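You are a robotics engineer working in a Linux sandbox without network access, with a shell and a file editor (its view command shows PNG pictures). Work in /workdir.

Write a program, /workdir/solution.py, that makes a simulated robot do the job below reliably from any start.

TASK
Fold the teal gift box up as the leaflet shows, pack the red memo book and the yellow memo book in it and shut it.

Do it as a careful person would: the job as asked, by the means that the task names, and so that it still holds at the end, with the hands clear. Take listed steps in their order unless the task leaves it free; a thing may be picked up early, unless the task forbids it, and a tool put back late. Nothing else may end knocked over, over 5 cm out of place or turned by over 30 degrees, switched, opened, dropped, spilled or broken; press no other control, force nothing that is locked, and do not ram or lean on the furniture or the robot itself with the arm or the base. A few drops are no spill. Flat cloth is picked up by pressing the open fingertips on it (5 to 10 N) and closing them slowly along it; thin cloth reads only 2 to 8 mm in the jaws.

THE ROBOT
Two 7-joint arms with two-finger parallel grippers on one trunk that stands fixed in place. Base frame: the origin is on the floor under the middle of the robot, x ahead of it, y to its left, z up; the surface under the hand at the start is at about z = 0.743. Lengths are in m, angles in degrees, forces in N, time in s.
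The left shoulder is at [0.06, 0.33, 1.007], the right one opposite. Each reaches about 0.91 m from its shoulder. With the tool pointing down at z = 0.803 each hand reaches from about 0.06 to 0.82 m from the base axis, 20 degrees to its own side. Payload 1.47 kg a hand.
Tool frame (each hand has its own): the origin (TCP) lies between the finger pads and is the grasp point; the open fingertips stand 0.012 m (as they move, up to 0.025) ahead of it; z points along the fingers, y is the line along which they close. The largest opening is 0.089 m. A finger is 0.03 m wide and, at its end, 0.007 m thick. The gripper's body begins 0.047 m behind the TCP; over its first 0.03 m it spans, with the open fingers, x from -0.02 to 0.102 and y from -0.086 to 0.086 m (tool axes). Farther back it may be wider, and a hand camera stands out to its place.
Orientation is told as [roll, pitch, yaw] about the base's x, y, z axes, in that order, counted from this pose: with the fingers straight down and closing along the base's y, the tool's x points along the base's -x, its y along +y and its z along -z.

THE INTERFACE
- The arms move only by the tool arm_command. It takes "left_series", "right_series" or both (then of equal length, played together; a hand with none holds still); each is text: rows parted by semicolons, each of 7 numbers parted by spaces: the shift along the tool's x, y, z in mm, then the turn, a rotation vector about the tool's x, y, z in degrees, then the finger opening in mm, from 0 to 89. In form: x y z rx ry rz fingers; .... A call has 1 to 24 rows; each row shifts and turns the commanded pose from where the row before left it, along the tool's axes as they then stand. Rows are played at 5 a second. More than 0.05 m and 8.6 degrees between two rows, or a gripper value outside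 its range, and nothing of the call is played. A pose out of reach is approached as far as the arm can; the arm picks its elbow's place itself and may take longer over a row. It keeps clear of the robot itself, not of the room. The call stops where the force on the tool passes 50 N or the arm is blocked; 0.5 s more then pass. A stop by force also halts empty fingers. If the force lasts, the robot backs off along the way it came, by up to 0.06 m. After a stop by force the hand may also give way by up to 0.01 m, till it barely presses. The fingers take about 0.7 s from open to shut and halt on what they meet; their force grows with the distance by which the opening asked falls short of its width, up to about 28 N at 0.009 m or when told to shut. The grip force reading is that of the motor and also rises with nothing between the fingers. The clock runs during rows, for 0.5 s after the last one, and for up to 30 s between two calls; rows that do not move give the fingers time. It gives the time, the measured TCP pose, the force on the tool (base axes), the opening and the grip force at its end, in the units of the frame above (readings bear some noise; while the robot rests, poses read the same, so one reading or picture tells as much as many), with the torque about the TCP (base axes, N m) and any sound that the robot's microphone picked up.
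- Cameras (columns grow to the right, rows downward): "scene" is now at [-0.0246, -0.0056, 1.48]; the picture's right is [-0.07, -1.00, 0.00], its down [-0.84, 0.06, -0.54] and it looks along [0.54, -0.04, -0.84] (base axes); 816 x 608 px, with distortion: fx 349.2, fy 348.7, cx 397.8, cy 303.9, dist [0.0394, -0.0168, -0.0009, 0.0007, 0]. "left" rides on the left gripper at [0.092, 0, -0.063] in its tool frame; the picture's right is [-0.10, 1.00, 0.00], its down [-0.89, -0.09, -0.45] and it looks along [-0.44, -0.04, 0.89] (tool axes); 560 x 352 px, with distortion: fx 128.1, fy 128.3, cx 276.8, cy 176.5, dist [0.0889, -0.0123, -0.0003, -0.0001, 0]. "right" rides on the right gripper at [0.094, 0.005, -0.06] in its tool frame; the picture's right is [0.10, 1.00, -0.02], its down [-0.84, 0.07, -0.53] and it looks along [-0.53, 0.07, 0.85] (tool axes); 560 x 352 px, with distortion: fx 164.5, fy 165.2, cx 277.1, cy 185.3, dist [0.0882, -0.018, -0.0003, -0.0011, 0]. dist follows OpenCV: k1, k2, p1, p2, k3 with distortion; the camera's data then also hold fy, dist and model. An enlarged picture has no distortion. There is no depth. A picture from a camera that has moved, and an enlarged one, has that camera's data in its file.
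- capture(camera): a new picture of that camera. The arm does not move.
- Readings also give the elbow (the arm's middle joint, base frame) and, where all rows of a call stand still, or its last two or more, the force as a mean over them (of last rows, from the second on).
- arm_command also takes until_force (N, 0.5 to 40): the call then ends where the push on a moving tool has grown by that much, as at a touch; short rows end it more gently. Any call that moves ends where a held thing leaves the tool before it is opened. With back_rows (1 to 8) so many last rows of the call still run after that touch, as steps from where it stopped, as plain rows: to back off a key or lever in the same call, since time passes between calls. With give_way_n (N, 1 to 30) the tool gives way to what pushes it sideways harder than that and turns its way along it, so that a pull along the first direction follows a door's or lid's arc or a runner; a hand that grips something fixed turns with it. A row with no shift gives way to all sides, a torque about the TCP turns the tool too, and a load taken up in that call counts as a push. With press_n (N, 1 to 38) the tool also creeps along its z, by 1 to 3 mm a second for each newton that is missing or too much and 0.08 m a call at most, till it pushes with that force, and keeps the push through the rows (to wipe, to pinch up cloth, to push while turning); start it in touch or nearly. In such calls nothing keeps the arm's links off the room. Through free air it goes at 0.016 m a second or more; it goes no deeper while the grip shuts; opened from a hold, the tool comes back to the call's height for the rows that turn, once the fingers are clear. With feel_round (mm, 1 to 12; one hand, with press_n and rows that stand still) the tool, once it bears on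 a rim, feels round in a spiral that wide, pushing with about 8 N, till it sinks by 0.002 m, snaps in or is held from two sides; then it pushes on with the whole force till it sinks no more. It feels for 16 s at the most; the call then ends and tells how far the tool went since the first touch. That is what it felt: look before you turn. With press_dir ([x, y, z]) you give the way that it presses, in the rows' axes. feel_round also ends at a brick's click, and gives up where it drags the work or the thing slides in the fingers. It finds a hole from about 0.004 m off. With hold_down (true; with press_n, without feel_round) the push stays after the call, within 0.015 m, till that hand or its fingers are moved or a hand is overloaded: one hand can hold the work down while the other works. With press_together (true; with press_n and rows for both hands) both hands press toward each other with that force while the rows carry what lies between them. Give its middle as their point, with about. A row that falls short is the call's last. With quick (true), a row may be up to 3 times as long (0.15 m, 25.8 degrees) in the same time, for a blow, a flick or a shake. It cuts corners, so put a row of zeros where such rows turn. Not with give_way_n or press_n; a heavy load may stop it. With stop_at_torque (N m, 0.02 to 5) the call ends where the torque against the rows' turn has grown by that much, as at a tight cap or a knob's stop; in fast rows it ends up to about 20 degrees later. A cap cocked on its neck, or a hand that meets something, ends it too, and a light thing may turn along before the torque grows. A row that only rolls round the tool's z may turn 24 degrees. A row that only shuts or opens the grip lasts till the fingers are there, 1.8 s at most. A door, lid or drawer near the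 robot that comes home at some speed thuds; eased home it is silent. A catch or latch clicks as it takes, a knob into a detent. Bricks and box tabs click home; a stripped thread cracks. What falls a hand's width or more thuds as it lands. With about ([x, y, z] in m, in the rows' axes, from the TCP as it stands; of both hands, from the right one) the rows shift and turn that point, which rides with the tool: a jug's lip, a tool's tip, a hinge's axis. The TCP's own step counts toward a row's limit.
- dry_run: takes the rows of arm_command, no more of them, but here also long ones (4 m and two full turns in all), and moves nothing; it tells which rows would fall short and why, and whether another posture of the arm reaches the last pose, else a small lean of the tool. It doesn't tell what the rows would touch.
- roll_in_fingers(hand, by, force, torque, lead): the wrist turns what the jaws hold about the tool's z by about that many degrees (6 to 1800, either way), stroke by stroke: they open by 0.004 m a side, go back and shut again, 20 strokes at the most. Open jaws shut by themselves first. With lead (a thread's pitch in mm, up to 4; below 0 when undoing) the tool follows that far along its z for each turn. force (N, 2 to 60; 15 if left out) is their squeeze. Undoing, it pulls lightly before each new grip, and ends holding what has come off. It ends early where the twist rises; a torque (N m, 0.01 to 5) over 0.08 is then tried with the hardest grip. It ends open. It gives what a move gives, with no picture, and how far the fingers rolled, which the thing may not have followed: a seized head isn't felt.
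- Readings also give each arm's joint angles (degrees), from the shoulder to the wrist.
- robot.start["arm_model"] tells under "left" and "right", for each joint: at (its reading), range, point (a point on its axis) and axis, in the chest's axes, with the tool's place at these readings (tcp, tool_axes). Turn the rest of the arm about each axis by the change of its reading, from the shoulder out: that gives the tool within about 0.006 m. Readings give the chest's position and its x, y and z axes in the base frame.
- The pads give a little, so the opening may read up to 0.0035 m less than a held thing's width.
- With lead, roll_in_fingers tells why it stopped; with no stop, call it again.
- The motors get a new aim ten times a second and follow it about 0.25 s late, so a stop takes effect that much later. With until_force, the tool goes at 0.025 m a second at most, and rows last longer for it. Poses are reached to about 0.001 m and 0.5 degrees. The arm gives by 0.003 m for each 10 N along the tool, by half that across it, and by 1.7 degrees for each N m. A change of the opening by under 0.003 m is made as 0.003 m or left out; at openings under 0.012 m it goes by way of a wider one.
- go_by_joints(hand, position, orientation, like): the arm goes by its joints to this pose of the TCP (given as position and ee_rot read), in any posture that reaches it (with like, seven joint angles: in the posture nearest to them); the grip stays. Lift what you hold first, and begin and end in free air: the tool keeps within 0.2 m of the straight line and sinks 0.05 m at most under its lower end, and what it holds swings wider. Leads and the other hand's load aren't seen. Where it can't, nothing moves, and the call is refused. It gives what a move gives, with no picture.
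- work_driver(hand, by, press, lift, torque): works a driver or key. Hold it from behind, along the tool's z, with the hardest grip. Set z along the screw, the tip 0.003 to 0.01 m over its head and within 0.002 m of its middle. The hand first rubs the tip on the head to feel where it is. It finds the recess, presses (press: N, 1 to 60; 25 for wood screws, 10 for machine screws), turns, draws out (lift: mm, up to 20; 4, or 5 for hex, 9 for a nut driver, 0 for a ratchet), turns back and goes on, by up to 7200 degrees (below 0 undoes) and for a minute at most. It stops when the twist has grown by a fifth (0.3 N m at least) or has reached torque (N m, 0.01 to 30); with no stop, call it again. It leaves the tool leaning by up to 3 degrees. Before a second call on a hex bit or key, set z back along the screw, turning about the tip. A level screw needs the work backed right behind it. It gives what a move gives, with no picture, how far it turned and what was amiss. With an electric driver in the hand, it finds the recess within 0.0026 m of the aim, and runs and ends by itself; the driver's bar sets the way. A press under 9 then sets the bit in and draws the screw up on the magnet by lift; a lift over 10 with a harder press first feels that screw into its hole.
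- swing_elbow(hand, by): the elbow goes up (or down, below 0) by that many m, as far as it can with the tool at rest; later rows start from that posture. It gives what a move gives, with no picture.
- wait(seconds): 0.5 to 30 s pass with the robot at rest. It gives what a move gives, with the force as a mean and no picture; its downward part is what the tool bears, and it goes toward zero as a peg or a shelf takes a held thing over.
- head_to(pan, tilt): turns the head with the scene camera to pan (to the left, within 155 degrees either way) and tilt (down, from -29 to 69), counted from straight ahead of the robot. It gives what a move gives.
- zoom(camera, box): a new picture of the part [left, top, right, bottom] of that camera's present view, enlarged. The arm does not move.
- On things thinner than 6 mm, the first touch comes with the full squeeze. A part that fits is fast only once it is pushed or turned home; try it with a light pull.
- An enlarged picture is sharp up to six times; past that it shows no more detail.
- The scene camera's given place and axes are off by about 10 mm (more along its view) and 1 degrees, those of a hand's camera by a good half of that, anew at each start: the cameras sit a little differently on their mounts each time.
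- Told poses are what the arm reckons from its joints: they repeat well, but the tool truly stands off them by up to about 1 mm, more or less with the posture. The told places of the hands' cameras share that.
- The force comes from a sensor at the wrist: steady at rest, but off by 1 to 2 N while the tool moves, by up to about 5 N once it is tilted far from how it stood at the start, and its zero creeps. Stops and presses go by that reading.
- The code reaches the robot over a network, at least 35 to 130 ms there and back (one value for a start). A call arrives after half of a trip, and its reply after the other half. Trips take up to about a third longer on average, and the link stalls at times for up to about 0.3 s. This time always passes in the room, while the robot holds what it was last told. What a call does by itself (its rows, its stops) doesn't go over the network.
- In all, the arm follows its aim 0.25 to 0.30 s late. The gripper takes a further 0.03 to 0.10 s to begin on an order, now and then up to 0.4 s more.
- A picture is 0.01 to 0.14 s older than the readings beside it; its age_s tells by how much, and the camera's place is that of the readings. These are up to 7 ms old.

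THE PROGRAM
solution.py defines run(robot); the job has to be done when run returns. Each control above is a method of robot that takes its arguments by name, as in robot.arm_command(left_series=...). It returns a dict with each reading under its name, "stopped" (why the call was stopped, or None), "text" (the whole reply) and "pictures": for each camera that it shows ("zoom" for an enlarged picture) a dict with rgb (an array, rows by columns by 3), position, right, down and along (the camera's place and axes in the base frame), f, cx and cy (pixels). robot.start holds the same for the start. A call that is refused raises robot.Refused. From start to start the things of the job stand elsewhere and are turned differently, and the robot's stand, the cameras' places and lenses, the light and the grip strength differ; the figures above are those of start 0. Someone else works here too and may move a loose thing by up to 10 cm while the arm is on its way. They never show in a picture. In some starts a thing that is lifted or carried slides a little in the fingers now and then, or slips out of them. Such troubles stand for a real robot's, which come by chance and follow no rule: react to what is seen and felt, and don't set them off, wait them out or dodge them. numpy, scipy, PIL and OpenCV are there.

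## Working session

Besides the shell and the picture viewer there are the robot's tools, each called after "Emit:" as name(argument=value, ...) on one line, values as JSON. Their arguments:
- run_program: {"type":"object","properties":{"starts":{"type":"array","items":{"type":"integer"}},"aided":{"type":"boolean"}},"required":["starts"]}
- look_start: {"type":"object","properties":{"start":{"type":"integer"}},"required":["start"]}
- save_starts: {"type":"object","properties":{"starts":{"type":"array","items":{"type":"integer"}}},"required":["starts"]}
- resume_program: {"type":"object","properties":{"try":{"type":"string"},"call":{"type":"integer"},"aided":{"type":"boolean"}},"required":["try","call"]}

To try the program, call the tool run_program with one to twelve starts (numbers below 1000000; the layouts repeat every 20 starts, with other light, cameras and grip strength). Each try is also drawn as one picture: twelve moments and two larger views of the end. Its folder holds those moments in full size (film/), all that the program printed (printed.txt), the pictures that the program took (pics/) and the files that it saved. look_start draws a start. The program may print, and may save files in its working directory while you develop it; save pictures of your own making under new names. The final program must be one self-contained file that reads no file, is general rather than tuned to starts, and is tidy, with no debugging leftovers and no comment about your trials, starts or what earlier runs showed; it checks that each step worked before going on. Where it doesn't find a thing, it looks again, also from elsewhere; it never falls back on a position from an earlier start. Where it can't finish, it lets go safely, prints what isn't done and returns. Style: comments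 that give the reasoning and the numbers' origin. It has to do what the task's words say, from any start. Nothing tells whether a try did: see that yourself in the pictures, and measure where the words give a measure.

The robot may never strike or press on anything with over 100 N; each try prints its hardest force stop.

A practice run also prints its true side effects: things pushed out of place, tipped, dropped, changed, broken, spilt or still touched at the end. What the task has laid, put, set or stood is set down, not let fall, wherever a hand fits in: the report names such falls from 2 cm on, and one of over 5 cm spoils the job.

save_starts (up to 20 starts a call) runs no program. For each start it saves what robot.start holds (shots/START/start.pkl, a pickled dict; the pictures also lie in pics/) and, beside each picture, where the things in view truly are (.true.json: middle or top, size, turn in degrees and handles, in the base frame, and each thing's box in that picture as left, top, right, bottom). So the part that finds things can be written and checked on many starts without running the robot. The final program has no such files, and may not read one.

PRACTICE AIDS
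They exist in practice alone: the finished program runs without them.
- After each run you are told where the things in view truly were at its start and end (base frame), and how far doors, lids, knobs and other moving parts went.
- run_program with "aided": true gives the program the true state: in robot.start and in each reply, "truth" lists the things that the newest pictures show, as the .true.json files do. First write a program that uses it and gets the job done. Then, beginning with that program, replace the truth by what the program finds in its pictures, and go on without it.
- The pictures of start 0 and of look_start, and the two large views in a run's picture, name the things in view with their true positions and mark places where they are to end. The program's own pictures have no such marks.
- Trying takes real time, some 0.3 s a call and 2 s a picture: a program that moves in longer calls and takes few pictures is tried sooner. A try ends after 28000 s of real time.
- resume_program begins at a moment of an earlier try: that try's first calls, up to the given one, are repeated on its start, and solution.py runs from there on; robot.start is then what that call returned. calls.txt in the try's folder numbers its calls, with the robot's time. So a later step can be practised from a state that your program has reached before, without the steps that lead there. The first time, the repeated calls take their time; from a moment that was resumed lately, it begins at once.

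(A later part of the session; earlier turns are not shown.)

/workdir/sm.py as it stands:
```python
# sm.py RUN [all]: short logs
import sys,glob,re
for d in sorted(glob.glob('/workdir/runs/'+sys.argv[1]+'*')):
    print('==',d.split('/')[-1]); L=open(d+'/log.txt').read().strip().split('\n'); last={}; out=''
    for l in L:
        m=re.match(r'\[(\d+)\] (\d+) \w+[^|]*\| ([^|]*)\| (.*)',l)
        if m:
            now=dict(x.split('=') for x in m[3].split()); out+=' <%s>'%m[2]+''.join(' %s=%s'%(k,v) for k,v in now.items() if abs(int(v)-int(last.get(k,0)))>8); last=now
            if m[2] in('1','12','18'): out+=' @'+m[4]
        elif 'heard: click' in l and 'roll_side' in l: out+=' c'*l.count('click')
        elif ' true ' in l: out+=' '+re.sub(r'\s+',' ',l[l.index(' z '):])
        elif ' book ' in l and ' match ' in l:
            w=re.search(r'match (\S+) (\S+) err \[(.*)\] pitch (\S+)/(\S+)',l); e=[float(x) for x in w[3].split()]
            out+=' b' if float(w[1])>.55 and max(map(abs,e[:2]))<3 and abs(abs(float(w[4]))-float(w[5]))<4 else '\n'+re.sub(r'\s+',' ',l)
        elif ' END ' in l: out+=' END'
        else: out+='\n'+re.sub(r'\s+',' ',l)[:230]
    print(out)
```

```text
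truly, parts that move: teal gift box left back ear turns from 90 (shut) to 0 (open) degrees: 0 at the start, 0 to 140.3 on the way, 89.5 at the end; teal gift box back wall turns from 90 (shut) to 0 (open) degrees: -0 at the start, -0 to 142.3 on the way, 90.7 at the end; teal gift box left outer wall turns from 90 (shut) to 0 (open) degrees: -0 at the start, -2 to 94 on the way, 89.6 at the end; teal gift box right inner wall turns from 90 (shut) to 0 (open) degrees: 0 at the start, -1.4 to 97.1 on the way, 89.9 at the end; teal gift box left lid wing turns from 90 (shut) to 0 (open) degrees: 0 at the start, -2.5 to 170.8 on the way, 101.3 at the end; teal gift box left wall top turns from 90 (shut) to 0 (open) degrees: 0 at the start, -0.5 to 98.2 on the way, 94.9 at the end; teal gift box lid turns from 90 (shut) to 0 (open) degrees: -0 at the start, -7.8 to 91.5 on the way, 91.5 at the end; teal gift box left inner wall turns from 90 (shut) to 0 (open) degrees: 0 at the start, 0 to 99.4 on the way, 84.9 at the end
[273] END LFE=90 LBE=90 LO=90 LT=95 LI=85 RFE=90 RBE=90 RO=90 RT=90 RI=90 RW=102 | 392 273 4.0

start 650311: the program ran to its end; ended at 723 s after 279 calls; force stops 0; side effects: none; picture: runs/085_start650311/film.png
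truly, at the start (base frame, m): teal gift box middle [0.306, 0.186, 0.747], turned -120.0 degrees; red memo book middle [0.483, -0.111, 0.764], turned 125.0 degrees; teal gift box inside top [0.31, 0.184, 0.748], turned -120.0 degrees; yellow memo book middle [0.369, -0.1, 0.764], turned -43.0 degrees; bone folder middle [0.721, -0.239, 0.749], turned -27.0 degrees; stock board middle [0.438, -0.111, 0.751], turned 86.0 degrees; teal gift box left back ear middle [0.426, 0.235, 0.747], turned to 0.0 degrees (shut 90.0, open 0.0); teal gift box left outer wall middle [0.36, 0.282, 0.747], turned to -0.0 degrees (shut 90.0, open 0.0); teal gift box back wall middle [0.377, 0.146, 0.747], turned to -0.0 degrees (shut 90.0, open 0.0); teal gift box left wall top middle [0.375, 0.308, 0.747], turned to 0.0 degrees (shut 90.0, open 0.0); teal gift box left lid wing middle [0.495, 0.187, 0.747], turned to 0.0 degrees (shut 90.0, open 0.0); teal gift box left inner wall middle [0.39, 0.335, 0.747], turned to 0.0 degrees (shut 90.0, open 0.0); teal gift box lid middle [0.448, 0.106, 0.747], turned to -0.0 degrees (shut 90.0, open 0.0); teal gift box left front ear middle [0.286, 0.315, 0.747], turned to -0.0 degrees (shut 90.0, open 0.0); paste tub middle [0.835, -0.154, 0.787], turned -25.0 degrees; teal gift box front wall middle [0.235, 0.227, 0.747], turned to 0.0 degrees (shut 90.0, open 0.0)
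truly, at the end (base frame, m): teal gift box middle [0.38, 0.163, 0.747], turned -87.0 degrees; red memo book middle [0.384, 0.163, 0.757], turned -88.0 degrees; teal gift box inside top [0.384, 0.163, 0.748], turned -87.0 degrees; yellow memo book middle [0.381, 0.163, 0.774], turned 93.0 degrees; stock board middle [0.438, -0.111, 0.751], turned 86.0 degrees; teal gift box right wall top middle [0.383, 0.084, 0.804], turned to 91.5 degrees (shut 90.0, open 0.0); teal gift box right outer wall middle [0.383, 0.082, 0.776], turned to 89.6 degrees (shut 90.0, open 0.0); teal gift box left wall top middle [0.376, 0.242, 0.804], turned to 93.7 degrees (shut 90.0, open 0.0); teal gift box right inner wall middle [0.383, 0.087, 0.776], turned to 88.4 degrees (shut 90.0, open 0.0); teal gift box right front ear middle [0.353, 0.083, 0.774], turned to 89.5 degrees (shut 90.0, open 0.0); teal gift box right back ear middle [0.413, 0.086, 0.774], turned to 89.5 degrees (shut 90.0, open 0.0); teal gift box right lid wing middle [0.383, 0.095, 0.781], turned to 102.4 degrees (shut 90.0, open 0.0); teal gift box left outer wall middle [0.376, 0.244, 0.776], turned to 89.5 degrees (shut 90.0, open 0.0); teal gift box left front ear middle [0.346, 0.24, 0.774], turned to 89.5 degrees (shut 90.0, open 0.0); teal gift box left inner wall middle [0.376, 0.239, 0.776], turned to 85.6 degrees (shut 90.0, open 0.0); teal gift box left back ear middle [0.406, 0.243, 0.774], turned to 89.5 degrees (shut 90.0, open 0.0)
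truly, parts that move: teal gift box left back ear turns from 90 (shut) to 0 (open) degrees: 0 at the start, -0.1 to 138.9 on the way, 89.5 at the end; teal gift box left outer wall turns from 90 (shut) to 0 (open) degrees: -0 at the start, -2 to 94.1 on the way, 89.5 at the end; teal gift box back wall turns from 90 (shut) to 0 (open) degrees: -0 at the start, -0 to 142.3 on the way, 91.1 at the end; teal gift box left wall top turns from 90 (shut) to 0 (open) degrees: 0 at the start, -0.5 to 94.9 on the way, 93.7 at the end; teal gift box left lid wing turns from 90 (shut) to 0 (open) degrees: 0 at the start, -2.1 to 172 on the way, 102.3 at the end; teal gift box left inner wall turns from 90 (shut) to 0 (open) degrees: 0 at the start, 0 to 100.8 on the way, 85.6 at the end; teal gift box lid turns from 90 (shut) to 0 (open) degrees: -0 at the start, -7.7 to 91.5 on the way, 91.5 at the end; teal gift box left front ear turns from 90 (shut) to 0 (open) degrees: -0 at the start, -8.3 to 144.1 on the way, 89.5 at the end
[279] END LFE=90 LBE=90 LO=90 LT=94 LI=86 RFE=90 RBE=90 RO=90 RT=92 RI=88 RW=102 | 380 163 3.0

start 219914: the program ran to its end; ended at 760 s after 293 calls; force stops 0; side effects: none; picture: runs/085_start219914/film.png
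truly, at the start (base frame, m): teal gift box middle [0.397, 0.162, 0.743], turned -97.0 degrees; red memo book middle [0.491, -0.125, 0.759], turned 149.0 degrees; teal gift box inside top [0.401, 0.162, 0.744], turned -97.0 degrees; yellow memo book middle [0.499, -0.229, 0.759], turned 31.0 degrees; teal gift box left outer wall middle [0.41, 0.271, 0.743], turned to -0.0 degrees (shut 90.0, open 0.0); teal gift box left wall top middle [0.413, 0.301, 0.743], turned to 0.0 degrees (shut 90.0, open 0.0); teal gift box left back ear middle [0.488, 0.254, 0.743], turned to 0.0 degrees (shut 90.0, open 0.0); teal gift box back wall middle [0.478, 0.152, 0.743], turned to -0.0 degrees (shut 90.0, open 0.0); teal gift box left front ear middle [0.329, 0.273, 0.743], turned to -0.0 degrees (shut 90.0, open 0.0); teal gift box front wall middle [0.316, 0.172, 0.743], turned to 0.0 degrees (shut 90.0, open 0.0); teal gift box left inner wall middle [0.417, 0.331, 0.743], turned to 0.0 degrees (shut 90.0, open 0.0); teal gift box left lid wing middle [0.571, 0.236, 0.743], turned to 0.0 degrees (shut 90.0, open 0.0); teal gift box right outer wall middle [0.384, 0.053, 0.743], turned to -0.0 degrees (shut 90.0, open 0.0); teal gift box lid middle [0.558, 0.143, 0.743], turned to -0.0 degrees (shut 90.0, open 0.0); stock board middle [0.499, -0.172, 0.747], turned -169.0 degrees; teal gift box right back ear middle [0.464, 0.051, 0.743], turned to 0.0 degrees (shut 90.0, open 0.0)
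truly, at the end (base frame, m): teal gift box middle [0.396, 0.151, 0.743], turned -85.0 degrees; red memo book middle [0.397, 0.151, 0.752], turned -85.0 degrees; teal gift box inside top [0.4, 0.151, 0.744], turned -85.0 degrees; yellow memo book middle [0.398, 0.152, 0.767], turned 95.0 degrees; stock board middle [0.499, -0.172, 0.747], turned -169.0 degrees; teal gift box right wall top middle [0.403, 0.072, 0.8], turned to 91.6 degrees (shut 90.0, open 0.0); teal gift box right outer wall middle [0.403, 0.07, 0.772], turned to 89.6 degrees (shut 90.0, open 0.0); teal gift box left wall top middle [0.389, 0.229, 0.8], turned to 89.4 degrees (shut 90.0, open 0.0); teal gift box right front ear middle [0.373, 0.07, 0.77], turned to 89.5 degrees (shut 90.0, open 0.0); teal gift box right inner wall middle [0.403, 0.075, 0.772], turned to 88.3 degrees (shut 90.0, open 0.0); teal gift box right back ear middle [0.433, 0.075, 0.77], turned to 89.5 degrees (shut 90.0, open 0.0); teal gift box right lid wing middle [0.402, 0.083, 0.777], turned to 102.5 degrees (shut 90.0, open 0.0); teal gift box left outer wall middle [0.389, 0.232, 0.772], turned to 89.5 degrees (shut 90.0, open 0.0); teal gift box left inner wall middle [0.39, 0.226, 0.772], turned to 89.9 degrees (shut 90.0, open 0.0); teal gift box left front ear middle [0.359, 0.226, 0.77], turned to 89.5 degrees (shut 90.0, open 0.0); teal gift box left back ear middle [0.419, 0.232, 0.77], turned to 89.5 degrees (shut 90.0, open 0.0)
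truly, parts that move: teal gift box left outer wall turns from 90 (shut) to 0 (open) degrees: -0 at the start, -1.8 to 95.1 on the way, 89.5 at the end; teal gift box left wall top turns from 90 (shut) to 0 (open) degrees: 0 at the start, -0.5 to 89.7 on the way, 89.4 at the end; teal gift box left back ear turns from 90 (shut) to 0 (open) degrees: 0 at the start, -8.7 to 133.1 on the way, 89.5 at the end; teal gift box back wall turns from 90 (shut) to 0 (open) degrees: -0 at the start, -0 to 142 on the way, 90.3 at the end; teal gift box left front ear turns from 90 (shut) to 0 (open) degrees: -0 at the start, -9.1 to 148.5 on the way, 89.5 at the end; teal gift box front wall turns from 90 (shut) to 0 (open) degrees: 0 at the start, -58 to 145.4 on the way, 89.4 at the end; teal gift box left inner wall turns from 90 (shut) to 0 (open) degrees: 0 at the start, 0 to 103.3 on the way, 89.9 at the end; teal gift box left lid wing turns from 90 (shut) to 0 (open) degrees: 0 at the start, -2 to 172 on the way, 101.9 at the end
[293] END LFE=90 LBE=90 LO=90 LT=89 LI=90 RFE=90 RBE=90 RO=90 RT=92 RI=88 RW=102 | 396 151 5.0

start 308558: the program ran to its end; ended at 716 s after 277 calls; force stops 0; side effects: none; picture: runs/085_start308558/film.png
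truly, at the start (base frame, m): teal gift box middle [0.591, 0.187, 0.736], turned -63.0 degrees; red memo book middle [0.595, -0.119, 0.751], turned -10.0 degrees; teal gift box inside top [0.595, 0.189, 0.737], turned -63.0 degrees; yellow memo book middle [0.667, -0.193, 0.751], turned 130.0 degrees; stock board middle [0.627, -0.157, 0.739], turned 46.0 degrees; teal gift box left front ear middle [0.473, 0.242, 0.736], turned to -0.0 degrees (shut 90.0, open 0.0); teal gift box left wall top middle [0.528, 0.312, 0.736], turned to 0.0 degrees (shut 90.0, open 0.0); teal gift box left outer wall middle [0.542, 0.285, 0.736], turned to -0.0 degrees (shut 90.0, open 0.0); teal gift box left inner wall middle [0.514, 0.339, 0.736], turned to 0.0 degrees (shut 90.0, open 0.0); teal gift box front wall middle [0.518, 0.15, 0.736], turned to 0.0 degrees (shut 90.0, open 0.0); teal gift box left back ear middle [0.617, 0.314, 0.736], turned to 0.0 degrees (shut 90.0, open 0.0); teal gift box back wall middle [0.664, 0.224, 0.736], turned to -0.0 degrees (shut 90.0, open 0.0); teal gift box right front ear middle [0.566, 0.06, 0.736], turned to -0.0 degrees (shut 90.0, open 0.0); teal gift box right outer wall middle [0.641, 0.09, 0.736], turned to -0.0 degrees (shut 90.0, open 0.0); teal gift box left lid wing middle [0.695, 0.345, 0.736], turned to 0.0 degrees (shut 90.0, open 0.0); teal gift box right inner wall middle [0.668, 0.035, 0.736], turned to 0.0 degrees (shut 90.0, open 0.0)
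truly, at the end (base frame, m): teal gift box middle [0.518, 0.15, 0.736], turned -92.0 degrees; red memo book middle [0.523, 0.149, 0.744], turned 87.0 degrees; teal gift box inside top [0.522, 0.149, 0.737], turned -92.0 degrees; yellow memo book middle [0.521, 0.149, 0.76], turned -93.0 degrees; stock board middle [0.627, -0.158, 0.739], turned 46.0 degrees; teal gift box right wall top middle [0.515, 0.071, 0.793], turned to 89.6 degrees (shut 90.0, open 0.0); teal gift box right outer wall middle [0.515, 0.069, 0.764], turned to 89.6 degrees (shut 90.0, open 0.0); teal gift box right inner wall middle [0.515, 0.073, 0.765], turned to 90.4 degrees (shut 90.0, open 0.0); teal gift box right front ear middle [0.484, 0.072, 0.763], turned to 89.5 degrees (shut 90.0, open 0.0); teal gift box right back ear middle [0.544, 0.07, 0.762], turned to 89.5 degrees (shut 90.0, open 0.0); teal gift box right lid wing middle [0.515, 0.082, 0.77], turned to 102.4 degrees (shut 90.0, open 0.0); teal gift box left wall top middle [0.521, 0.228, 0.793], turned to 93.8 degrees (shut 90.0, open 0.0); teal gift box left outer wall middle [0.522, 0.23, 0.764], turned to 89.6 degrees (shut 90.0, open 0.0); teal gift box left inner wall middle [0.521, 0.226, 0.764], turned to 86.1 degrees (shut 90.0, open 0.0); teal gift box left front ear middle [0.491, 0.229, 0.763], turned to 89.5 degrees (shut 90.0, open 0.0); teal gift box left back ear middle [0.551, 0.227, 0.762], turned to 89.5 degrees (shut 90.0, open 0.0)
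truly, parts that move: teal gift box left front ear turns from 90 (shut) to 0 (open) degrees: -0 at the start, -11.2 to 143.7 on the way, 89.5 at the end; teal gift box left wall top turns from 90 (shut) to 0 (open) degrees: 0 at the start, -0.5 to 100.8 on the way, 93.8 at the end; teal gift box left outer wall turns from 90 (shut) to 0 (open) degrees: -0 at the start, -2.1 to 95.9 on the way, 89.6 at the end; teal gift box left inner wall turns from 90 (shut) to 0 (open) degrees: 0 at the start, 0 to 96.5 on the way, 86.1 at the end; teal gift box front wall turns from 90 (shut) to 0 (open) degrees: 0 at the start, -57 to 146.5 on the way, 89.4 at the end; teal gift box left back ear turns from 90 (shut) to 0 (open) degrees: 0 at the start, 0 to 142 on the way, 89.5 at the end; teal gift box back wall turns from 90 (shut) to 0 (open) degrees: -0 at the start, -0 to 142.2 on the way, 91 at the end; teal gift box right front ear turns from 90 (shut) to 0 (open) degrees: -0 at the start, -11.2 to 143 on the way, 89.5 at the end
[277] END LFE=90 LBE=90 LO=90 LT=94 LI=86 RFE=90 RBE=90 RO=90 RT=90 RI=90 RW=102 | 518 150 -2.0

start 995307: the program ran to its end; ended at 689 s after 266 calls; force stops 0; side effects: none; picture: runs/085_start995307/film.png
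truly, at the start (base frame, m): teal gift box middle [0.333, 0.116, 0.738], turned -68.0 degrees; red memo book middle [0.459, -0.314, 0.754], turned 124.0 degrees; teal gift box inside top [0.337, 0.117, 0.739], turned -68.0 degrees; yellow memo book middle [0.483, -0.194, 0.754], turned 145.0 degrees; stock board middle [0.479, -0.255, 0.741], turned -17.0 degrees; teal gift box back wall middle [0.409, 0.146, 0.738], turned to -0.0 degrees (shut 90.0, open 0.0); teal gift box right back ear middle [0.445, 0.05, 0.738], turned to 0.0 degrees (shut 90.0, open 0.0); teal gift box right outer wall middle [0.373, 0.014, 0.738], turned to -0.0 degrees (shut 90.0, open 0.0); teal gift box right wall top middle [0.384, -0.015, 0.738], turned to 0.0 degrees (shut 90.0, open 0.0); teal gift box front wall middle [0.257, 0.086, 0.738], turned to 0.0 degrees (shut 90.0, open 0.0); teal gift box right front ear middle [0.295, -0.009, 0.738], turned to -0.0 degrees (shut 90.0, open 0.0); teal gift box right inner wall middle [0.395, -0.043, 0.738], turned to 0.0 degrees (shut 90.0, open 0.0); teal gift box lid middle [0.484, 0.175, 0.738], turned to -0.0 degrees (shut 90.0, open 0.0); teal gift box right lid wing middle [0.52, 0.089, 0.738], turned to 0.0 degrees (shut 90.0, open 0.0); teal gift box left back ear middle [0.37, 0.24, 0.738], turned to 0.0 degrees (shut 90.0, open 0.0); teal gift box left outer wall middle [0.293, 0.217, 0.738], turned to -0.0 degrees (shut 90.0, open 0.0)
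truly, at the end (base frame, m): teal gift box middle [0.393, 0.11, 0.738], turned -91.0 degrees; red memo book middle [0.395, 0.11, 0.747], turned -91.0 degrees; teal gift box inside top [0.397, 0.11, 0.739], turned -91.0 degrees; yellow memo book middle [0.395, 0.11, 0.764], turned -91.0 degrees; stock board middle [0.479, -0.255, 0.741], turned -17.0 degrees; teal gift box right wall top middle [0.391, 0.031, 0.795], turned to 92.4 degrees (shut 90.0, open 0.0); teal gift box right outer wall middle [0.391, 0.029, 0.767], turned to 89.6 degrees (shut 90.0, open 0.0); teal gift box right inner wall middle [0.391, 0.033, 0.767], turned to 87.5 degrees (shut 90.0, open 0.0); teal gift box right front ear middle [0.361, 0.032, 0.765], turned to 89.5 degrees (shut 90.0, open 0.0); teal gift box right back ear middle [0.421, 0.031, 0.764], turned to 89.5 degrees (shut 90.0, open 0.0); teal gift box left wall top middle [0.394, 0.188, 0.795], turned to 88.8 degrees (shut 90.0, open 0.0); teal gift box right lid wing middle [0.391, 0.042, 0.772], turned to 102.4 degrees (shut 90.0, open 0.0); teal gift box left outer wall middle [0.394, 0.191, 0.767], turned to 89.5 degrees (shut 90.0, open 0.0); teal gift box left front ear middle [0.364, 0.189, 0.765], turned to 89.5 degrees (shut 90.0, open 0.0); teal gift box left inner wall middle [0.394, 0.186, 0.767], turned to 90.5 degrees (shut 90.0, open 0.0); teal gift box left back ear middle [0.424, 0.188, 0.764], turned to 89.5 degrees (shut 90.0, open 0.0)
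truly, parts that move: teal gift box back wall turns from 90 (shut) to 0 (open) degrees: -0 at the start, -0 to 142.2 on the way, 90 at the end; teal gift box right back ear turns from 90 (shut) to 0 (open) degrees: 0 at the start, -0.8 to 134.9 on the way, 89.5 at the end; teal gift box right outer wall turns from 90 (shut) to 0 (open) degrees: -0 at the start, -2.1 to 91 on the way, 89.6 at the end; teal gift box right wall top turns from 90 (shut) to 0 (open) degrees: 0 at the start, -1.4 to 103.9 on the way, 92.4 at the end; teal gift box front wall turns from 90 (shut) to 0 (open) degrees: 0 at the start, -58.3 to 144.7 on the way, 89.4 at the end; teal gift box right front ear turns from 90 (shut) to 0 (open) degrees: -0 at the start, -7.5 to 145.7 on the way, 89.5 at the end; teal gift box right inner wall turns from 90 (shut) to 0 (open) degrees: 0 at the start, -1.4 to 96.5 on the way, 87.5 at the end; teal gift box lid turns from 90 (shut) to 0 (open) degrees: -0 at the start, -8.9 to 91.5 on the way, 91.5 at the end
[266] END LFE=90 LBE=90 LO=90 LT=89 LI=90 RFE=90 RBE=90 RO=90 RT=92 RI=88 RW=102 | 393 110 -1.0

start 12349: the program ran to its end; ended at 731 s after 291 calls; force stops 1, the hardest at 50 N; side effects: none; picture: runs/085_start12349/film.png
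truly, at the start (base frame, m): teal gift box middle [0.334, 0.043, 0.747], turned -64.0 degrees; red memo book middle [0.399, -0.222, 0.765], turned 66.0 degrees; teal gift box inside top [0.337, 0.045, 0.748], turned -64.0 degrees; yellow memo book middle [0.489, -0.316, 0.764], turned -19.0 degrees; teal gift box back wall middle [0.407, 0.08, 0.747], turned to -0.1 degrees (shut 90.0, open 0.0); teal gift box lid middle [0.48, 0.115, 0.747], turned to 0.0 degrees (shut 90.0, open 0.0); teal gift box right lid wing middle [0.523, 0.032, 0.747], turned to -0.0 degrees (shut 90.0, open 0.0); teal gift box right back ear middle [0.451, -0.013, 0.747], turned to -0.0 degrees (shut 90.0, open 0.0); teal gift box tuck flap middle [0.549, 0.149, 0.747], turned to 0.0 degrees (shut 90.0, open 0.0); teal gift box left lid wing middle [0.44, 0.2, 0.747], turned to 0.0 degrees (shut 90.0, open 0.0); teal gift box left back ear middle [0.361, 0.17, 0.747], turned to -0.0 degrees (shut 90.0, open 0.0); teal gift box right outer wall middle [0.382, -0.055, 0.747], turned to 0.0 degrees (shut 90.0, open 0.0); stock board middle [0.429, -0.273, 0.752], turned -136.0 degrees; teal gift box right wall top middle [0.396, -0.083, 0.747], turned to -0.0 degrees (shut 90.0, open 0.0); teal gift box right inner wall middle [0.409, -0.11, 0.747], turned to -0.0 degrees (shut 90.0, open 0.0); teal gift box left outer wall middle [0.285, 0.142, 0.747], turned to -0.0 degrees (shut 90.0, open 0.0)
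truly, at the end (base frame, m): teal gift box middle [0.395, 0.11, 0.747], turned -93.0 degrees; red memo book middle [0.398, 0.109, 0.756], turned 86.0 degrees; teal gift box inside top [0.399, 0.109, 0.748], turned -93.0 degrees; yellow memo book middle [0.396, 0.111, 0.771], turned 86.0 degrees; stock board middle [0.43, -0.273, 0.751], turned -136.0 degrees; teal gift box right wall top middle [0.391, 0.031, 0.804], turned to 92.7 degrees (shut 90.0, open 0.0); teal gift box right outer wall middle [0.391, 0.029, 0.776], turned to 89.6 degrees (shut 90.0, open 0.0); teal gift box right inner wall middle [0.391, 0.034, 0.776], turned to 87.2 degrees (shut 90.0, open 0.0); teal gift box right front ear middle [0.36, 0.033, 0.774], turned to 89.5 degrees (shut 90.0, open 0.0); teal gift box left wall top middle [0.4, 0.188, 0.804], turned to 88.3 degrees (shut 90.0, open 0.0); teal gift box right back ear middle [0.42, 0.029, 0.774], turned to 89.5 degrees (shut 90.0, open 0.0); teal gift box right lid wing middle [0.391, 0.042, 0.781], turned to 102.4 degrees (shut 90.0, open 0.0); teal gift box left outer wall middle [0.4, 0.191, 0.776], turned to 89.5 degrees (shut 90.0, open 0.0); teal gift box left front ear middle [0.37, 0.19, 0.774], turned to 89.5 degrees (shut 90.0, open 0.0); teal gift box left inner wall middle [0.4, 0.185, 0.776], turned to 91.0 degrees (shut 90.0, open 0.0); teal gift box left back ear middle [0.43, 0.186, 0.774], turned to 89.5 degrees (shut 90.0, open 0.0)
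truly, parts that move: teal gift box back wall turns from 90 (shut) to 0 (open) degrees: -0.1 at the start, -0.1 to 142.2 on the way, 90.2 at the end; teal gift box lid turns from 90 (shut) to 0 (open) degrees: 0 at the start, -7.7 to 91.5 on the way, 91.5 at the end; teal gift box right lid wing turns from 90 (shut) to 0 (open) degrees: -0 at the start, -0 to 172 on the way, 102.4 at the end; teal gift box right back ear turns from 90 (shut) to 0 (open) degrees: -0 at the start, -0.9 to 136.4 on the way, 89.5 at the end; teal gift box tuck flap turns from 90 (shut) to 0 (open) degrees: 0 at the start, 0 to 114 on the way, 88 at the end; teal gift box left lid wing turns from 90 (shut) to 0 (open) degrees: 0 at the start, -2.2 to 169.7 on the way, 100.9 at the end; teal gift box left back ear turns from 90 (shut) to 0 (open) degrees: -0 at the start, -0 to 137.7 on the way, 89.5 at the end; teal gift box right outer wall turns from 90 (shut) to 0 (open) degrees: 0 at the start, -2.1 to 90.5 on the way, 89.6 at the end
[291] END LFE=90 LBE=90 LO=90 LT=88 LI=91 RFE=90 RBE=90 RO=90 RT=93 RI=87 RW=102 | 395 110 -3.0

start 560005: the program ran to its end; ended at 714 s after 275 calls; force stops 0; side effects: none; picture: runs/085_start560005/film.png
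truly, at the start (base frame, m): teal gift box middle [0.396, 0.057, 0.746], turned -112.0 degrees; red memo book middle [0.535, -0.161, 0.763], turned 20.0 degrees; teal gift box inside top [0.4, 0.056, 0.747], turned -112.0 degrees; yellow memo book middle [0.489, -0.253, 0.762], turned 35.0 degrees; teal gift box left back ear middle [0.508, 0.122, 0.746], turned to -0.0 degrees (shut 90.0, open 0.0); teal gift box back wall middle [0.472, 0.027, 0.746], turned to -0.0 degrees (shut 90.0, open 0.0); teal gift box left outer wall middle [0.437, 0.159, 0.746], turned to -0.0 degrees (shut 90.0, open 0.0); teal gift box left wall top middle [0.448, 0.188, 0.746], turned to 0.0 degrees (shut 90.0, open 0.0); teal gift box left inner wall middle [0.46, 0.216, 0.746], turned to 0.0 degrees (shut 90.0, open 0.0); teal gift box left lid wing middle [0.583, 0.083, 0.746], turned to -0.0 degrees (shut 90.0, open 0.0); teal gift box left front ear middle [0.359, 0.182, 0.746], turned to 0.0 degrees (shut 90.0, open 0.0); teal gift box lid middle [0.547, -0.004, 0.746], turned to -0.1 degrees (shut 90.0, open 0.0); teal gift box front wall middle [0.32, 0.088, 0.746], turned to 0.0 degrees (shut 90.0, open 0.0); teal gift box right back ear middle [0.432, -0.067, 0.746], turned to -0.0 degrees (shut 90.0, open 0.0); teal gift box right outer wall middle [0.355, -0.044, 0.746], turned to -0.0 degrees (shut 90.0, open 0.0); stock board middle [0.52, -0.193, 0.75], turned -29.0 degrees
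truly, at the end (base frame, m): teal gift box middle [0.422, 0.11, 0.746], turned -89.0 degrees; red memo book middle [0.423, 0.11, 0.755], turned 91.0 degrees; teal gift box inside top [0.426, 0.11, 0.747], turned -89.0 degrees; yellow memo book middle [0.423, 0.11, 0.771], turned 91.0 degrees; stock board middle [0.523, -0.193, 0.749], turned -30.0 degrees; teal gift box right wall top middle [0.424, 0.031, 0.803], turned to 91.7 degrees (shut 90.0, open 0.0); teal gift box right outer wall middle [0.424, 0.029, 0.775], turned to 89.6 degrees (shut 90.0, open 0.0); teal gift box right front ear middle [0.394, 0.03, 0.773], turned to 89.5 degrees (shut 90.0, open 0.0); teal gift box right inner wall middle [0.424, 0.034, 0.775], turned to 88.2 degrees (shut 90.0, open 0.0); teal gift box left wall top middle [0.42, 0.188, 0.803], turned to 89.6 degrees (shut 90.0, open 0.0); teal gift box right back ear middle [0.454, 0.032, 0.773], turned to 89.5 degrees (shut 90.0, open 0.0); teal gift box right lid wing middle [0.424, 0.042, 0.78], turned to 102.5 degrees (shut 90.0, open 0.0); teal gift box left outer wall middle [0.42, 0.191, 0.775], turned to 89.5 degrees (shut 90.0, open 0.0); teal gift box left front ear middle [0.39, 0.188, 0.773], turned to 89.5 degrees (shut 90.0, open 0.0); teal gift box left inner wall middle [0.42, 0.186, 0.775], turned to 89.6 degrees (shut 90.0, open 0.0); teal gift box left back ear middle [0.45, 0.189, 0.773], turned to 89.5 degrees (shut 90.0, open 0.0)
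truly, parts that move: teal gift box left back ear turns from 90 (shut) to 0 (open) degrees: -0 at the start, -0 to 135.3 on the way, 89.5 at the end; teal gift box back wall turns from 90 (shut) to 0 (open) degrees: -0 at the start, -0 to 142.3 on the way, 90.1 at the end; teal gift box left outer wall turns from 90 (shut) to 0 (open) degrees: -0 at the start, -2.1 to 93.5 on the way, 89.5 at the end; teal gift box left wall top turns from 90 (shut) to 0 (open) degrees: 0 at the start, -0.4 to 90.6 on the way, 89.6 at the end; teal gift box left inner wall turns from 90 (shut) to 0 (open) degrees: 0 at the start, 0 to 102.3 on the way, 89.6 at the end; teal gift box left lid wing turns from 90 (shut) to 0 (open) degrees: -0 at the start, -2.2 to 172 on the way, 102.4 at the end; teal gift box left front ear turns from 90 (shut) to 0 (open) degrees: 0 at the start, -11.3 to 143.3 on the way, 89.5 at the end; teal gift box lid turns from 90 (shut) to 0 (open) degrees: -0.1 at the start, -8.4 to 91.5 on the way, 91.5 at the end
[275] END LFE=90 LBE=90 LO=90 LT=90 LI=90 RFE=90 RBE=90 RO=90 RT=92 RI=88 RW=102 | 422 110 1.0

start 843215: the program ran to its end; ended at 739 s after 285 calls; force stops 0; side effects: none; picture: runs/085_start843215/film.png
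truly, at the start (base frame, m): teal gift box middle [0.577, 0.183, 0.747], turned -69.0 degrees; red memo book middle [0.643, -0.09, 0.764], turned -140.0 degrees; teal gift box inside top [0.581, 0.184, 0.748], turned -69.0 degrees; yellow memo book middle [0.72, -0.192, 0.764], turned 114.0 degrees; teal gift box left front ear middle [0.465, 0.249, 0.747], turned to -0.0 degrees (shut 90.0, open 0.0); teal gift box front wall middle [0.501, 0.154, 0.747], turned to 0.0 degrees (shut 90.0, open 0.0); teal gift box left outer wall middle [0.538, 0.285, 0.747], turned to -0.0 degrees (shut 90.0, open 0.0); teal gift box left wall top middle [0.526, 0.314, 0.747], turned to 0.0 degrees (shut 90.0, open 0.0); teal gift box right front ear middle [0.539, 0.059, 0.747], turned to -0.0 degrees (shut 90.0, open 0.0); teal gift box left inner wall middle [0.516, 0.342, 0.747], turned to 0.0 degrees (shut 90.0, open 0.0); teal gift box right outer wall middle [0.616, 0.081, 0.747], turned to -0.0 degrees (shut 90.0, open 0.0); teal gift box left back ear middle [0.615, 0.307, 0.747], turned to 0.0 degrees (shut 90.0, open 0.0); teal gift box back wall middle [0.654, 0.213, 0.747], turned to -0.0 degrees (shut 90.0, open 0.0); teal gift box right wall top middle [0.628, 0.052, 0.747], turned to 0.0 degrees (shut 90.0, open 0.0); teal gift box right inner wall middle [0.639, 0.024, 0.747], turned to 0.0 degrees (shut 90.0, open 0.0); teal gift box right back ear middle [0.689, 0.117, 0.747], turned to 0.0 degrees (shut 90.0, open 0.0)
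truly, at the end (base frame, m): teal gift box middle [0.459, 0.128, 0.747], turned -86.0 degrees; red memo book middle [0.463, 0.127, 0.757], turned -85.0 degrees; teal gift box inside top [0.463, 0.128, 0.748], turned -86.0 degrees; yellow memo book middle [0.463, 0.128, 0.773], turned -86.0 degrees; teal gift box right wall top middle [0.465, 0.049, 0.804], turned to 90.7 degrees (shut 90.0, open 0.0); teal gift box right outer wall middle [0.465, 0.047, 0.776], turned to 89.6 degrees (shut 90.0, open 0.0); teal gift box right inner wall middle [0.464, 0.052, 0.776], turned to 89.3 degrees (shut 90.0, open 0.0); teal gift box right front ear middle [0.434, 0.047, 0.774], turned to 89.5 degrees (shut 90.0, open 0.0); teal gift box right back ear middle [0.494, 0.051, 0.774], turned to 89.5 degrees (shut 90.0, open 0.0); teal gift box right lid wing middle [0.463, 0.06, 0.781], turned to 102.5 degrees (shut 90.0, open 0.0); teal gift box left wall top middle [0.454, 0.206, 0.804], turned to 93.2 degrees (shut 90.0, open 0.0); teal gift box left outer wall middle [0.453, 0.209, 0.776], turned to 89.5 degrees (shut 90.0, open 0.0); teal gift box left front ear middle [0.423, 0.204, 0.774], turned to 89.5 degrees (shut 90.0, open 0.0); teal gift box left inner wall middle [0.454, 0.204, 0.776], turned to 86.0 degrees (shut 90.0, open 0.0); stock board middle [0.676, -0.14, 0.751], turned -138.0 degrees; teal gift box left back ear middle [0.483, 0.208, 0.774], turned to 89.5 degrees (shut 90.0, open 0.0)
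truly, parts that move: teal gift box left front ear turns from 90 (shut) to 0 (open) degrees: -0 at the start, -11.9 to 142 on the way, 89.5 at the end; teal gift box front wall turns from 90 (shut) to 0 (open) degrees: 0 at the start, -57.7 to 146.8 on the way, 89.4 at the end; teal gift box left outer wall turns from 90 (shut) to 0 (open) degrees: -0 at the start, -2.2 to 93.4 on the way, 89.5 at the end; teal gift box left wall top turns from 90 (shut) to 0 (open) degrees: 0 at the start, -0.5 to 94.2 on the way, 93.2 at the end; teal gift box right front ear turns from 90 (shut) to 0 (open) degrees: -0 at the start, -12 to 142.8 on the way, 89.5 at the end; teal gift box left inner wall turns from 90 (shut) to 0 (open) degrees: 0 at the start, 0 to 101.9 on the way, 86 at the end; teal gift box right outer wall turns from 90 (shut) to 0 (open) degrees: -0 at the start, -2.2 to 90.7 on the way, 89.6 at the end; teal gift box left back ear turns from 90 (shut) to 0 (open) degrees: 0 at the start, 0 to 138.4 on the way, 89.5 at the end
[285] END LFE=90 LBE=90 LO=90 LT=93 LI=86 RFE=90 RBE=90 RO=90 RT=91 RI=89 RW=102 | 459 128 4.0

start 137042: the program ran to its end; ended at 717 s after 269 calls; force stops 0; side effects: none; picture: runs/085_start137042/film.png
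truly, at the start (base frame, m): teal gift box middle [0.392, 0.168, 0.75], turned -69.0 degrees; red memo book middle [0.506, -0.087, 0.766], turned 103.0 degrees; teal gift box inside top [0.396, 0.169, 0.751], turned -69.0 degrees; yellow memo book middle [0.635, -0.146, 0.766], turned 3.0 degrees; teal gift box back wall middle [0.469, 0.197, 0.75], turned to -0.0 degrees (shut 90.0, open 0.0); teal gift box left outer wall middle [0.354, 0.27, 0.75], turned to -0.0 degrees (shut 90.0, open 0.0); teal gift box left back ear middle [0.432, 0.292, 0.75], turned to 0.0 degrees (shut 90.0, open 0.0); teal gift box left wall top middle [0.343, 0.299, 0.75], turned to 0.0 degrees (shut 90.0, open 0.0); teal gift box front wall middle [0.316, 0.139, 0.75], turned to 0.0 degrees (shut 90.0, open 0.0); teal gift box left front ear middle [0.281, 0.235, 0.75], turned to -0.0 degrees (shut 90.0, open 0.0); teal gift box left inner wall middle [0.332, 0.328, 0.75], turned to 0.0 degrees (shut 90.0, open 0.0); teal gift box lid middle [0.545, 0.225, 0.75], turned to -0.0 degrees (shut 90.0, open 0.0); teal gift box left lid wing middle [0.513, 0.314, 0.75], turned to 0.0 degrees (shut 90.0, open 0.0); teal gift box right back ear middle [0.503, 0.101, 0.75], turned to 0.0 degrees (shut 90.0, open 0.0); teal gift box right outer wall middle [0.431, 0.065, 0.75], turned to -0.0 degrees (shut 90.0, open 0.0); teal gift box right front ear middle [0.353, 0.044, 0.75], turned to -0.0 degrees (shut 90.0, open 0.0)
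truly, at the end (base frame, m): teal gift box middle [0.417, 0.183, 0.75], turned -88.0 degrees; red memo book middle [0.42, 0.184, 0.76], turned -88.0 degrees; teal gift box inside top [0.421, 0.183, 0.751], turned -88.0 degrees; yellow memo book middle [0.418, 0.184, 0.776], turned 92.0 degrees; teal gift box right wall top middle [0.42, 0.104, 0.807], turned to 91.3 degrees (shut 90.0, open 0.0); stock board middle [0.572, -0.124, 0.754], turned 63.0 degrees; teal gift box right outer wall middle [0.42, 0.102, 0.779], turned to 89.6 degrees (shut 90.0, open 0.0); teal gift box right front ear middle [0.39, 0.103, 0.777], turned to 89.5 degrees (shut 90.0, open 0.0); teal gift box right inner wall middle [0.42, 0.107, 0.779], turned to 88.6 degrees (shut 90.0, open 0.0); teal gift box left wall top middle [0.414, 0.262, 0.807], turned to 88.9 degrees (shut 90.0, open 0.0); teal gift box right back ear middle [0.45, 0.106, 0.777], turned to 89.5 degrees (shut 90.0, open 0.0); teal gift box right lid wing middle [0.419, 0.115, 0.784], turned to 102.5 degrees (shut 90.0, open 0.0); teal gift box left outer wall middle [0.414, 0.264, 0.779], turned to 89.5 degrees (shut 90.0, open 0.0); teal gift box left front ear middle [0.384, 0.26, 0.777], turned to 89.5 degrees (shut 90.0, open 0.0); teal gift box left inner wall middle [0.414, 0.259, 0.779], turned to 90.3 degrees (shut 90.0, open 0.0); teal gift box left back ear middle [0.444, 0.263, 0.777], turned to 89.5 degrees (shut 90.0, open 0.0)
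truly, parts that move: teal gift box back wall turns from 90 (shut) to 0 (open) degrees: -0 at the start, -0 to 142.3 on the way, 91.1 at the end; teal gift box left outer wall turns from 90 (shut) to 0 (open) degrees: -0 at the start, -2.1 to 94.4 on the way, 89.5 at the end; teal gift box left back ear turns from 90 (shut) to 0 (open) degrees: 0 at the start, -0.2 to 138.2 on the way, 89.5 at the end; teal gift box left wall top turns from 90 (shut) to 0 (open) degrees: 0 at the start, -0.5 to 89.6 on the way, 88.9 at the end; teal gift box front wall turns from 90 (shut) to 0 (open) degrees: 0 at the start, -58.2 to 145.3 on the way, 89.4 at the end; teal gift box left front ear turns from 90 (shut) to 0 (open) degrees: -0 at the start, -8.8 to 144.3 on the way, 89.5 at the end; teal gift box left inner wall turns from 90 (shut) to 0 (open) degrees: 0 at the start, 0 to 102.9 on the way, 90.3 at the end; teal gift box lid turns from 90 (shut) to 0 (open) degrees: -0 at the start, -7.9 to 91.4 on the way, 91.4 at the end
[269] END LFE=90 LBE=90 LO=90 LT=89 LI=90 RFE=90 RBE=90 RO=90 RT=91 RI=89 RW=102 | 417 183 2.0

start 704419: the program ran to its end; ended at 759 s after 298 calls; force stops 0; side effects: none; picture: runs/085_start704419/film.png
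truly, at the start (base frame, m): teal gift box middle [0.562, 0.19, 0.746], turned -71.0 degrees; red memo book middle [0.592, -0.061, 0.763], turned -163.0 degrees; teal gift box inside top [0.566, 0.191, 0.747], turned -71.0 degrees; yellow memo book middle [0.607, -0.19, 0.763], turned -158.0 degrees; teal gift box left front ear middle [0.453, 0.26, 0.746], turned to -0.0 degrees (shut 90.0, open 0.0); teal gift box front wall middle [0.485, 0.163, 0.746], turned to 0.0 degrees (shut 90.0, open 0.0); teal gift box left outer wall middle [0.527, 0.293, 0.746], turned to -0.0 degrees (shut 90.0, open 0.0); teal gift box left wall top middle [0.517, 0.322, 0.746], turned to 0.0 degrees (shut 90.0, open 0.0); teal gift box left inner wall middle [0.507, 0.351, 0.746], turned to 0.0 degrees (shut 90.0, open 0.0); teal gift box left back ear middle [0.605, 0.312, 0.746], turned to 0.0 degrees (shut 90.0, open 0.0); teal gift box right front ear middle [0.519, 0.067, 0.746], turned to -0.0 degrees (shut 90.0, open 0.0); teal gift box back wall middle [0.64, 0.216, 0.746], turned to -0.0 degrees (shut 90.0, open 0.0); stock board middle [0.592, -0.141, 0.75], turned 10.0 degrees; teal gift box right outer wall middle [0.597, 0.086, 0.746], turned to -0.0 degrees (shut 90.0, open 0.0); teal gift box right wall top middle [0.607, 0.057, 0.746], turned to 0.0 degrees (shut 90.0, open 0.0); teal gift box right back ear middle [0.671, 0.119, 0.746], turned to 0.0 degrees (shut 90.0, open 0.0)
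truly, at the end (base frame, m): teal gift box middle [0.496, 0.21, 0.746], turned -92.0 degrees; red memo book middle [0.501, 0.211, 0.755], turned -93.0 degrees; teal gift box inside top [0.5, 0.21, 0.747], turned -92.0 degrees; yellow memo book middle [0.5, 0.211, 0.771], turned -93.0 degrees; stock board middle [0.592, -0.141, 0.75], turned 10.0 degrees; teal gift box right wall top middle [0.493, 0.132, 0.803], turned to 89.9 degrees (shut 90.0, open 0.0); teal gift box right outer wall middle [0.493, 0.129, 0.775], turned to 89.6 degrees (shut 90.0, open 0.0); teal gift box right inner wall middle [0.493, 0.134, 0.775], turned to 90.1 degrees (shut 90.0, open 0.0); teal gift box right front ear middle [0.463, 0.133, 0.773], turned to 89.5 degrees (shut 90.0, open 0.0); teal gift box right back ear middle [0.523, 0.131, 0.772], turned to 89.5 degrees (shut 90.0, open 0.0); teal gift box right lid wing middle [0.493, 0.142, 0.78], turned to 102.5 degrees (shut 90.0, open 0.0); teal gift box left wall top middle [0.499, 0.289, 0.803], turned to 88.1 degrees (shut 90.0, open 0.0); teal gift box left outer wall middle [0.499, 0.291, 0.775], turned to 89.5 degrees (shut 90.0, open 0.0); teal gift box left front ear middle [0.469, 0.29, 0.773], turned to 89.5 degrees (shut 90.0, open 0.0); teal gift box left inner wall middle [0.499, 0.286, 0.775], turned to 91.2 degrees (shut 90.0, open 0.0); teal gift box left back ear middle [0.529, 0.288, 0.772], turned to 89.5 degrees (shut 90.0, open 0.0)
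truly, parts that move: teal gift box left front ear turns from 90 (shut) to 0 (open) degrees: -0 at the start, -11.5 to 142.4 on the way, 89.5 at the end; teal gift box front wall turns from 90 (shut) to 0 (open) degrees: 0 at the start, -56.8 to 146.8 on the way, 89.4 at the end; teal gift box left outer wall turns from 90 (shut) to 0 (open) degrees: -0 at the start, -1.6 to 94.5 on the way, 89.5 at the end; teal gift box left wall top turns from 90 (shut) to 0 (open) degrees: 0 at the start, -0.4 to 88.6 on the way, 88.1 at the end; teal gift box left inner wall turns from 90 (shut) to 0 (open) degrees: 0 at the start, 0 to 103.1 on the way, 91.2 at the end; teal gift box left back ear turns from 90 (shut) to 0 (open) degrees: 0 at the start, -0.1 to 139.4 on the way, 89.5 at the end; teal gift box right front ear turns from 90 (shut) to 0 (open) degrees: -0 at the start, -12.1 to 145.3 on the way, 89.5 at the end; teal gift box back wall turns from 90 (shut) to 0 (open) degrees: -0 at the start, -0 to 141.8 on the way, 90.3 at the end
[298] END LFE=90 LBE=90 LO=90 LT=88 LI=91 RFE=90 RBE=90 RO=90 RT=90 RI=90 RW=102 | 496 210 -2.0
```

```bash
cd /workdir && python3 sm.py 085 | sed -E 's/ <[0-9]+>( [A-Z]+=-?[0-9]+)*//g' | cut -c1-250
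```

```text
== 085_start12349
  z 746.5 [0.746, 0.748] place [394.9 123. ] -2.0 @394 125 0.7 t=64
[45] STOP ['raise_front:1169', 'pry:1156'] stopped in row 22 (left hand): the force on the tool passed its limit at 50 N (the reading
[45] TROUBLE ['raise_front:1169', 'pry:1156'] the arm stopped: stopped in row 22 (left hand): the force on the tool passed its limit at 50 N (the readings a | 396 126 1.0 c c
[178] look 1 RO 49/43 c c @396 111 -2.7 t=519 b b b b b
[245] book the book does no match 0.92 0.76 err [-3.3 0.4 4.1] pitch 0/0 w 51.6/52  @395 109 -3.5 t=731 END
== 085_start137042
  z 749.0 [0.749, 0.751] place [409. 213.5] 3.0 @410 212 4.9 t=47 c c c c @418 145 2.4 t=489 b b b b b b @417 184 2.4 t=716 END
== 085_start219914
  z 741.9 [0.742, 0.744] place [392.1 182.5] 4.0 @394 181 1.7 t=45
[88] look 3 RO -1/-20 RI 0/11 y 187/180
[95] look 3 RO -1/-20 RI 0/11 y 186/180
[102] look 3 RI 0/10 x 398/395 y 184/180
[108] look 1 RI 1/8
[108] TROUBLE ['fold_ear:1268', 'check_crease:879'] the right front ear crease stands at 36 degrees F=81 B=72 LFE=78 LBE=76 LO=2 RT=2 RI=8 | 385 182 0.0
[115] look 1 RI 1/8
[120] look 1 RI 2/8
[126] look 1 RI 2/8
[132] look 1 RI 2/8 c c c c @400 111 3.6 t=532 b b b b b b @396 150 5.0 t=760 END
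== 085_start308558
  z 734.7 [0.735, 0.737] place [591.4 222.6] -3.0 @594 222 -2.3 t=55 c c
[160] look 1 RO 50/44 c c @518 111 -4.6 t=489 b b b b b b @519 151 -2.7 t=716 END
== 085_start481201
  z 747.4 [0.747, 0.749] place [398.8 239.4] 3.0 @393 240 4.2 t=46 c c c c @400 168 2.4 t=494 b b b b b b @397 208 5.3 t=720 END
== 085_start560005
  z 745.7 [0.745, 0.747] place [415.5 130.3] 2.0 @419 128 -0.9 t=68
[134] look 1 RBE 87/80
[143] look 1 RBE 87/80
[145] look 1 RBE 86/80 c c c c @424 111 1.6 t=496 b b b b b b @422 110 1.5 t=714 END
== 085_start650311
  z 746.5 [0.746, 0.748] place [374.1 236.8] 8.0 @375 237 6.7 t=61 c c
[162] look 1 RO 49/43 c c @382 142 2.7 t=505 b b b b b b @379 163 2.6 t=723 END
== 085_start704419
  z 745.3 [0.745, 0.747] place [561.6 282.6] -1.0 @564 281 1.1 t=69 c c
[163] look 1 RO 53/43 c c @495 171 -1.7 t=504 b b b b
[225] TROUBLE ['bring_over:1484', 'carry:1466'] the book is not in the fingers LFE=90 LO=90 LT=88 LI=91 RFE=90 RBE=90 RO=90 RT=90 RI=90 | 496 210 -2.0 b b b @497 211 -2.3 t=758 END
== 085_start77724
  z 746.5 [0.746, 0.748] place [388. 337.1] 24.0 @386 332 22.0 t=50 c c c c @393 244 3.0 t=495 b b b b b
[223] book the book does no match 0.75 0.72 err [-3.7 -0.4 5.6] pitch 0/0 w 58.2/59  @393 273 3.7 t=732 END
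== 085_start843215
  z 746.5 [0.746, 0.748] place [515.6 203.1] 6.0 @519 204 6.3 t=85 c c
[170] look 1 RO 49/43 c c @462 109 5.8 t=516 b b b b b b @461 128 4.0 t=738 END
== 085_start900011
  z 746.5 [0.746, 0.748] place [375.3 242.2] 7.0 @377 243 6.0 t=61 c c c c @381 144 1.3 t=512 b b
[212] book the book does no match 0.67 0.77 err [-3.1 0.7 3. ] pitch 0/0 w 58.3/59  b b
[233] book the book does no match 0.88 0.77 err [-3. 0.2 5.2] pitch 0/0 w 58.7/59  @382 164 1.4 t=736 END
== 085_start995307
  z 737.1 [0.737, 0.739] place [392.6 127.4] 0.0 @391 129 2.3 t=44 c c
[152] look 1 RO 49/43 c c @394 110 -0.9 t=473 b b b b b b @392 110 -1.0 t=689 END
```

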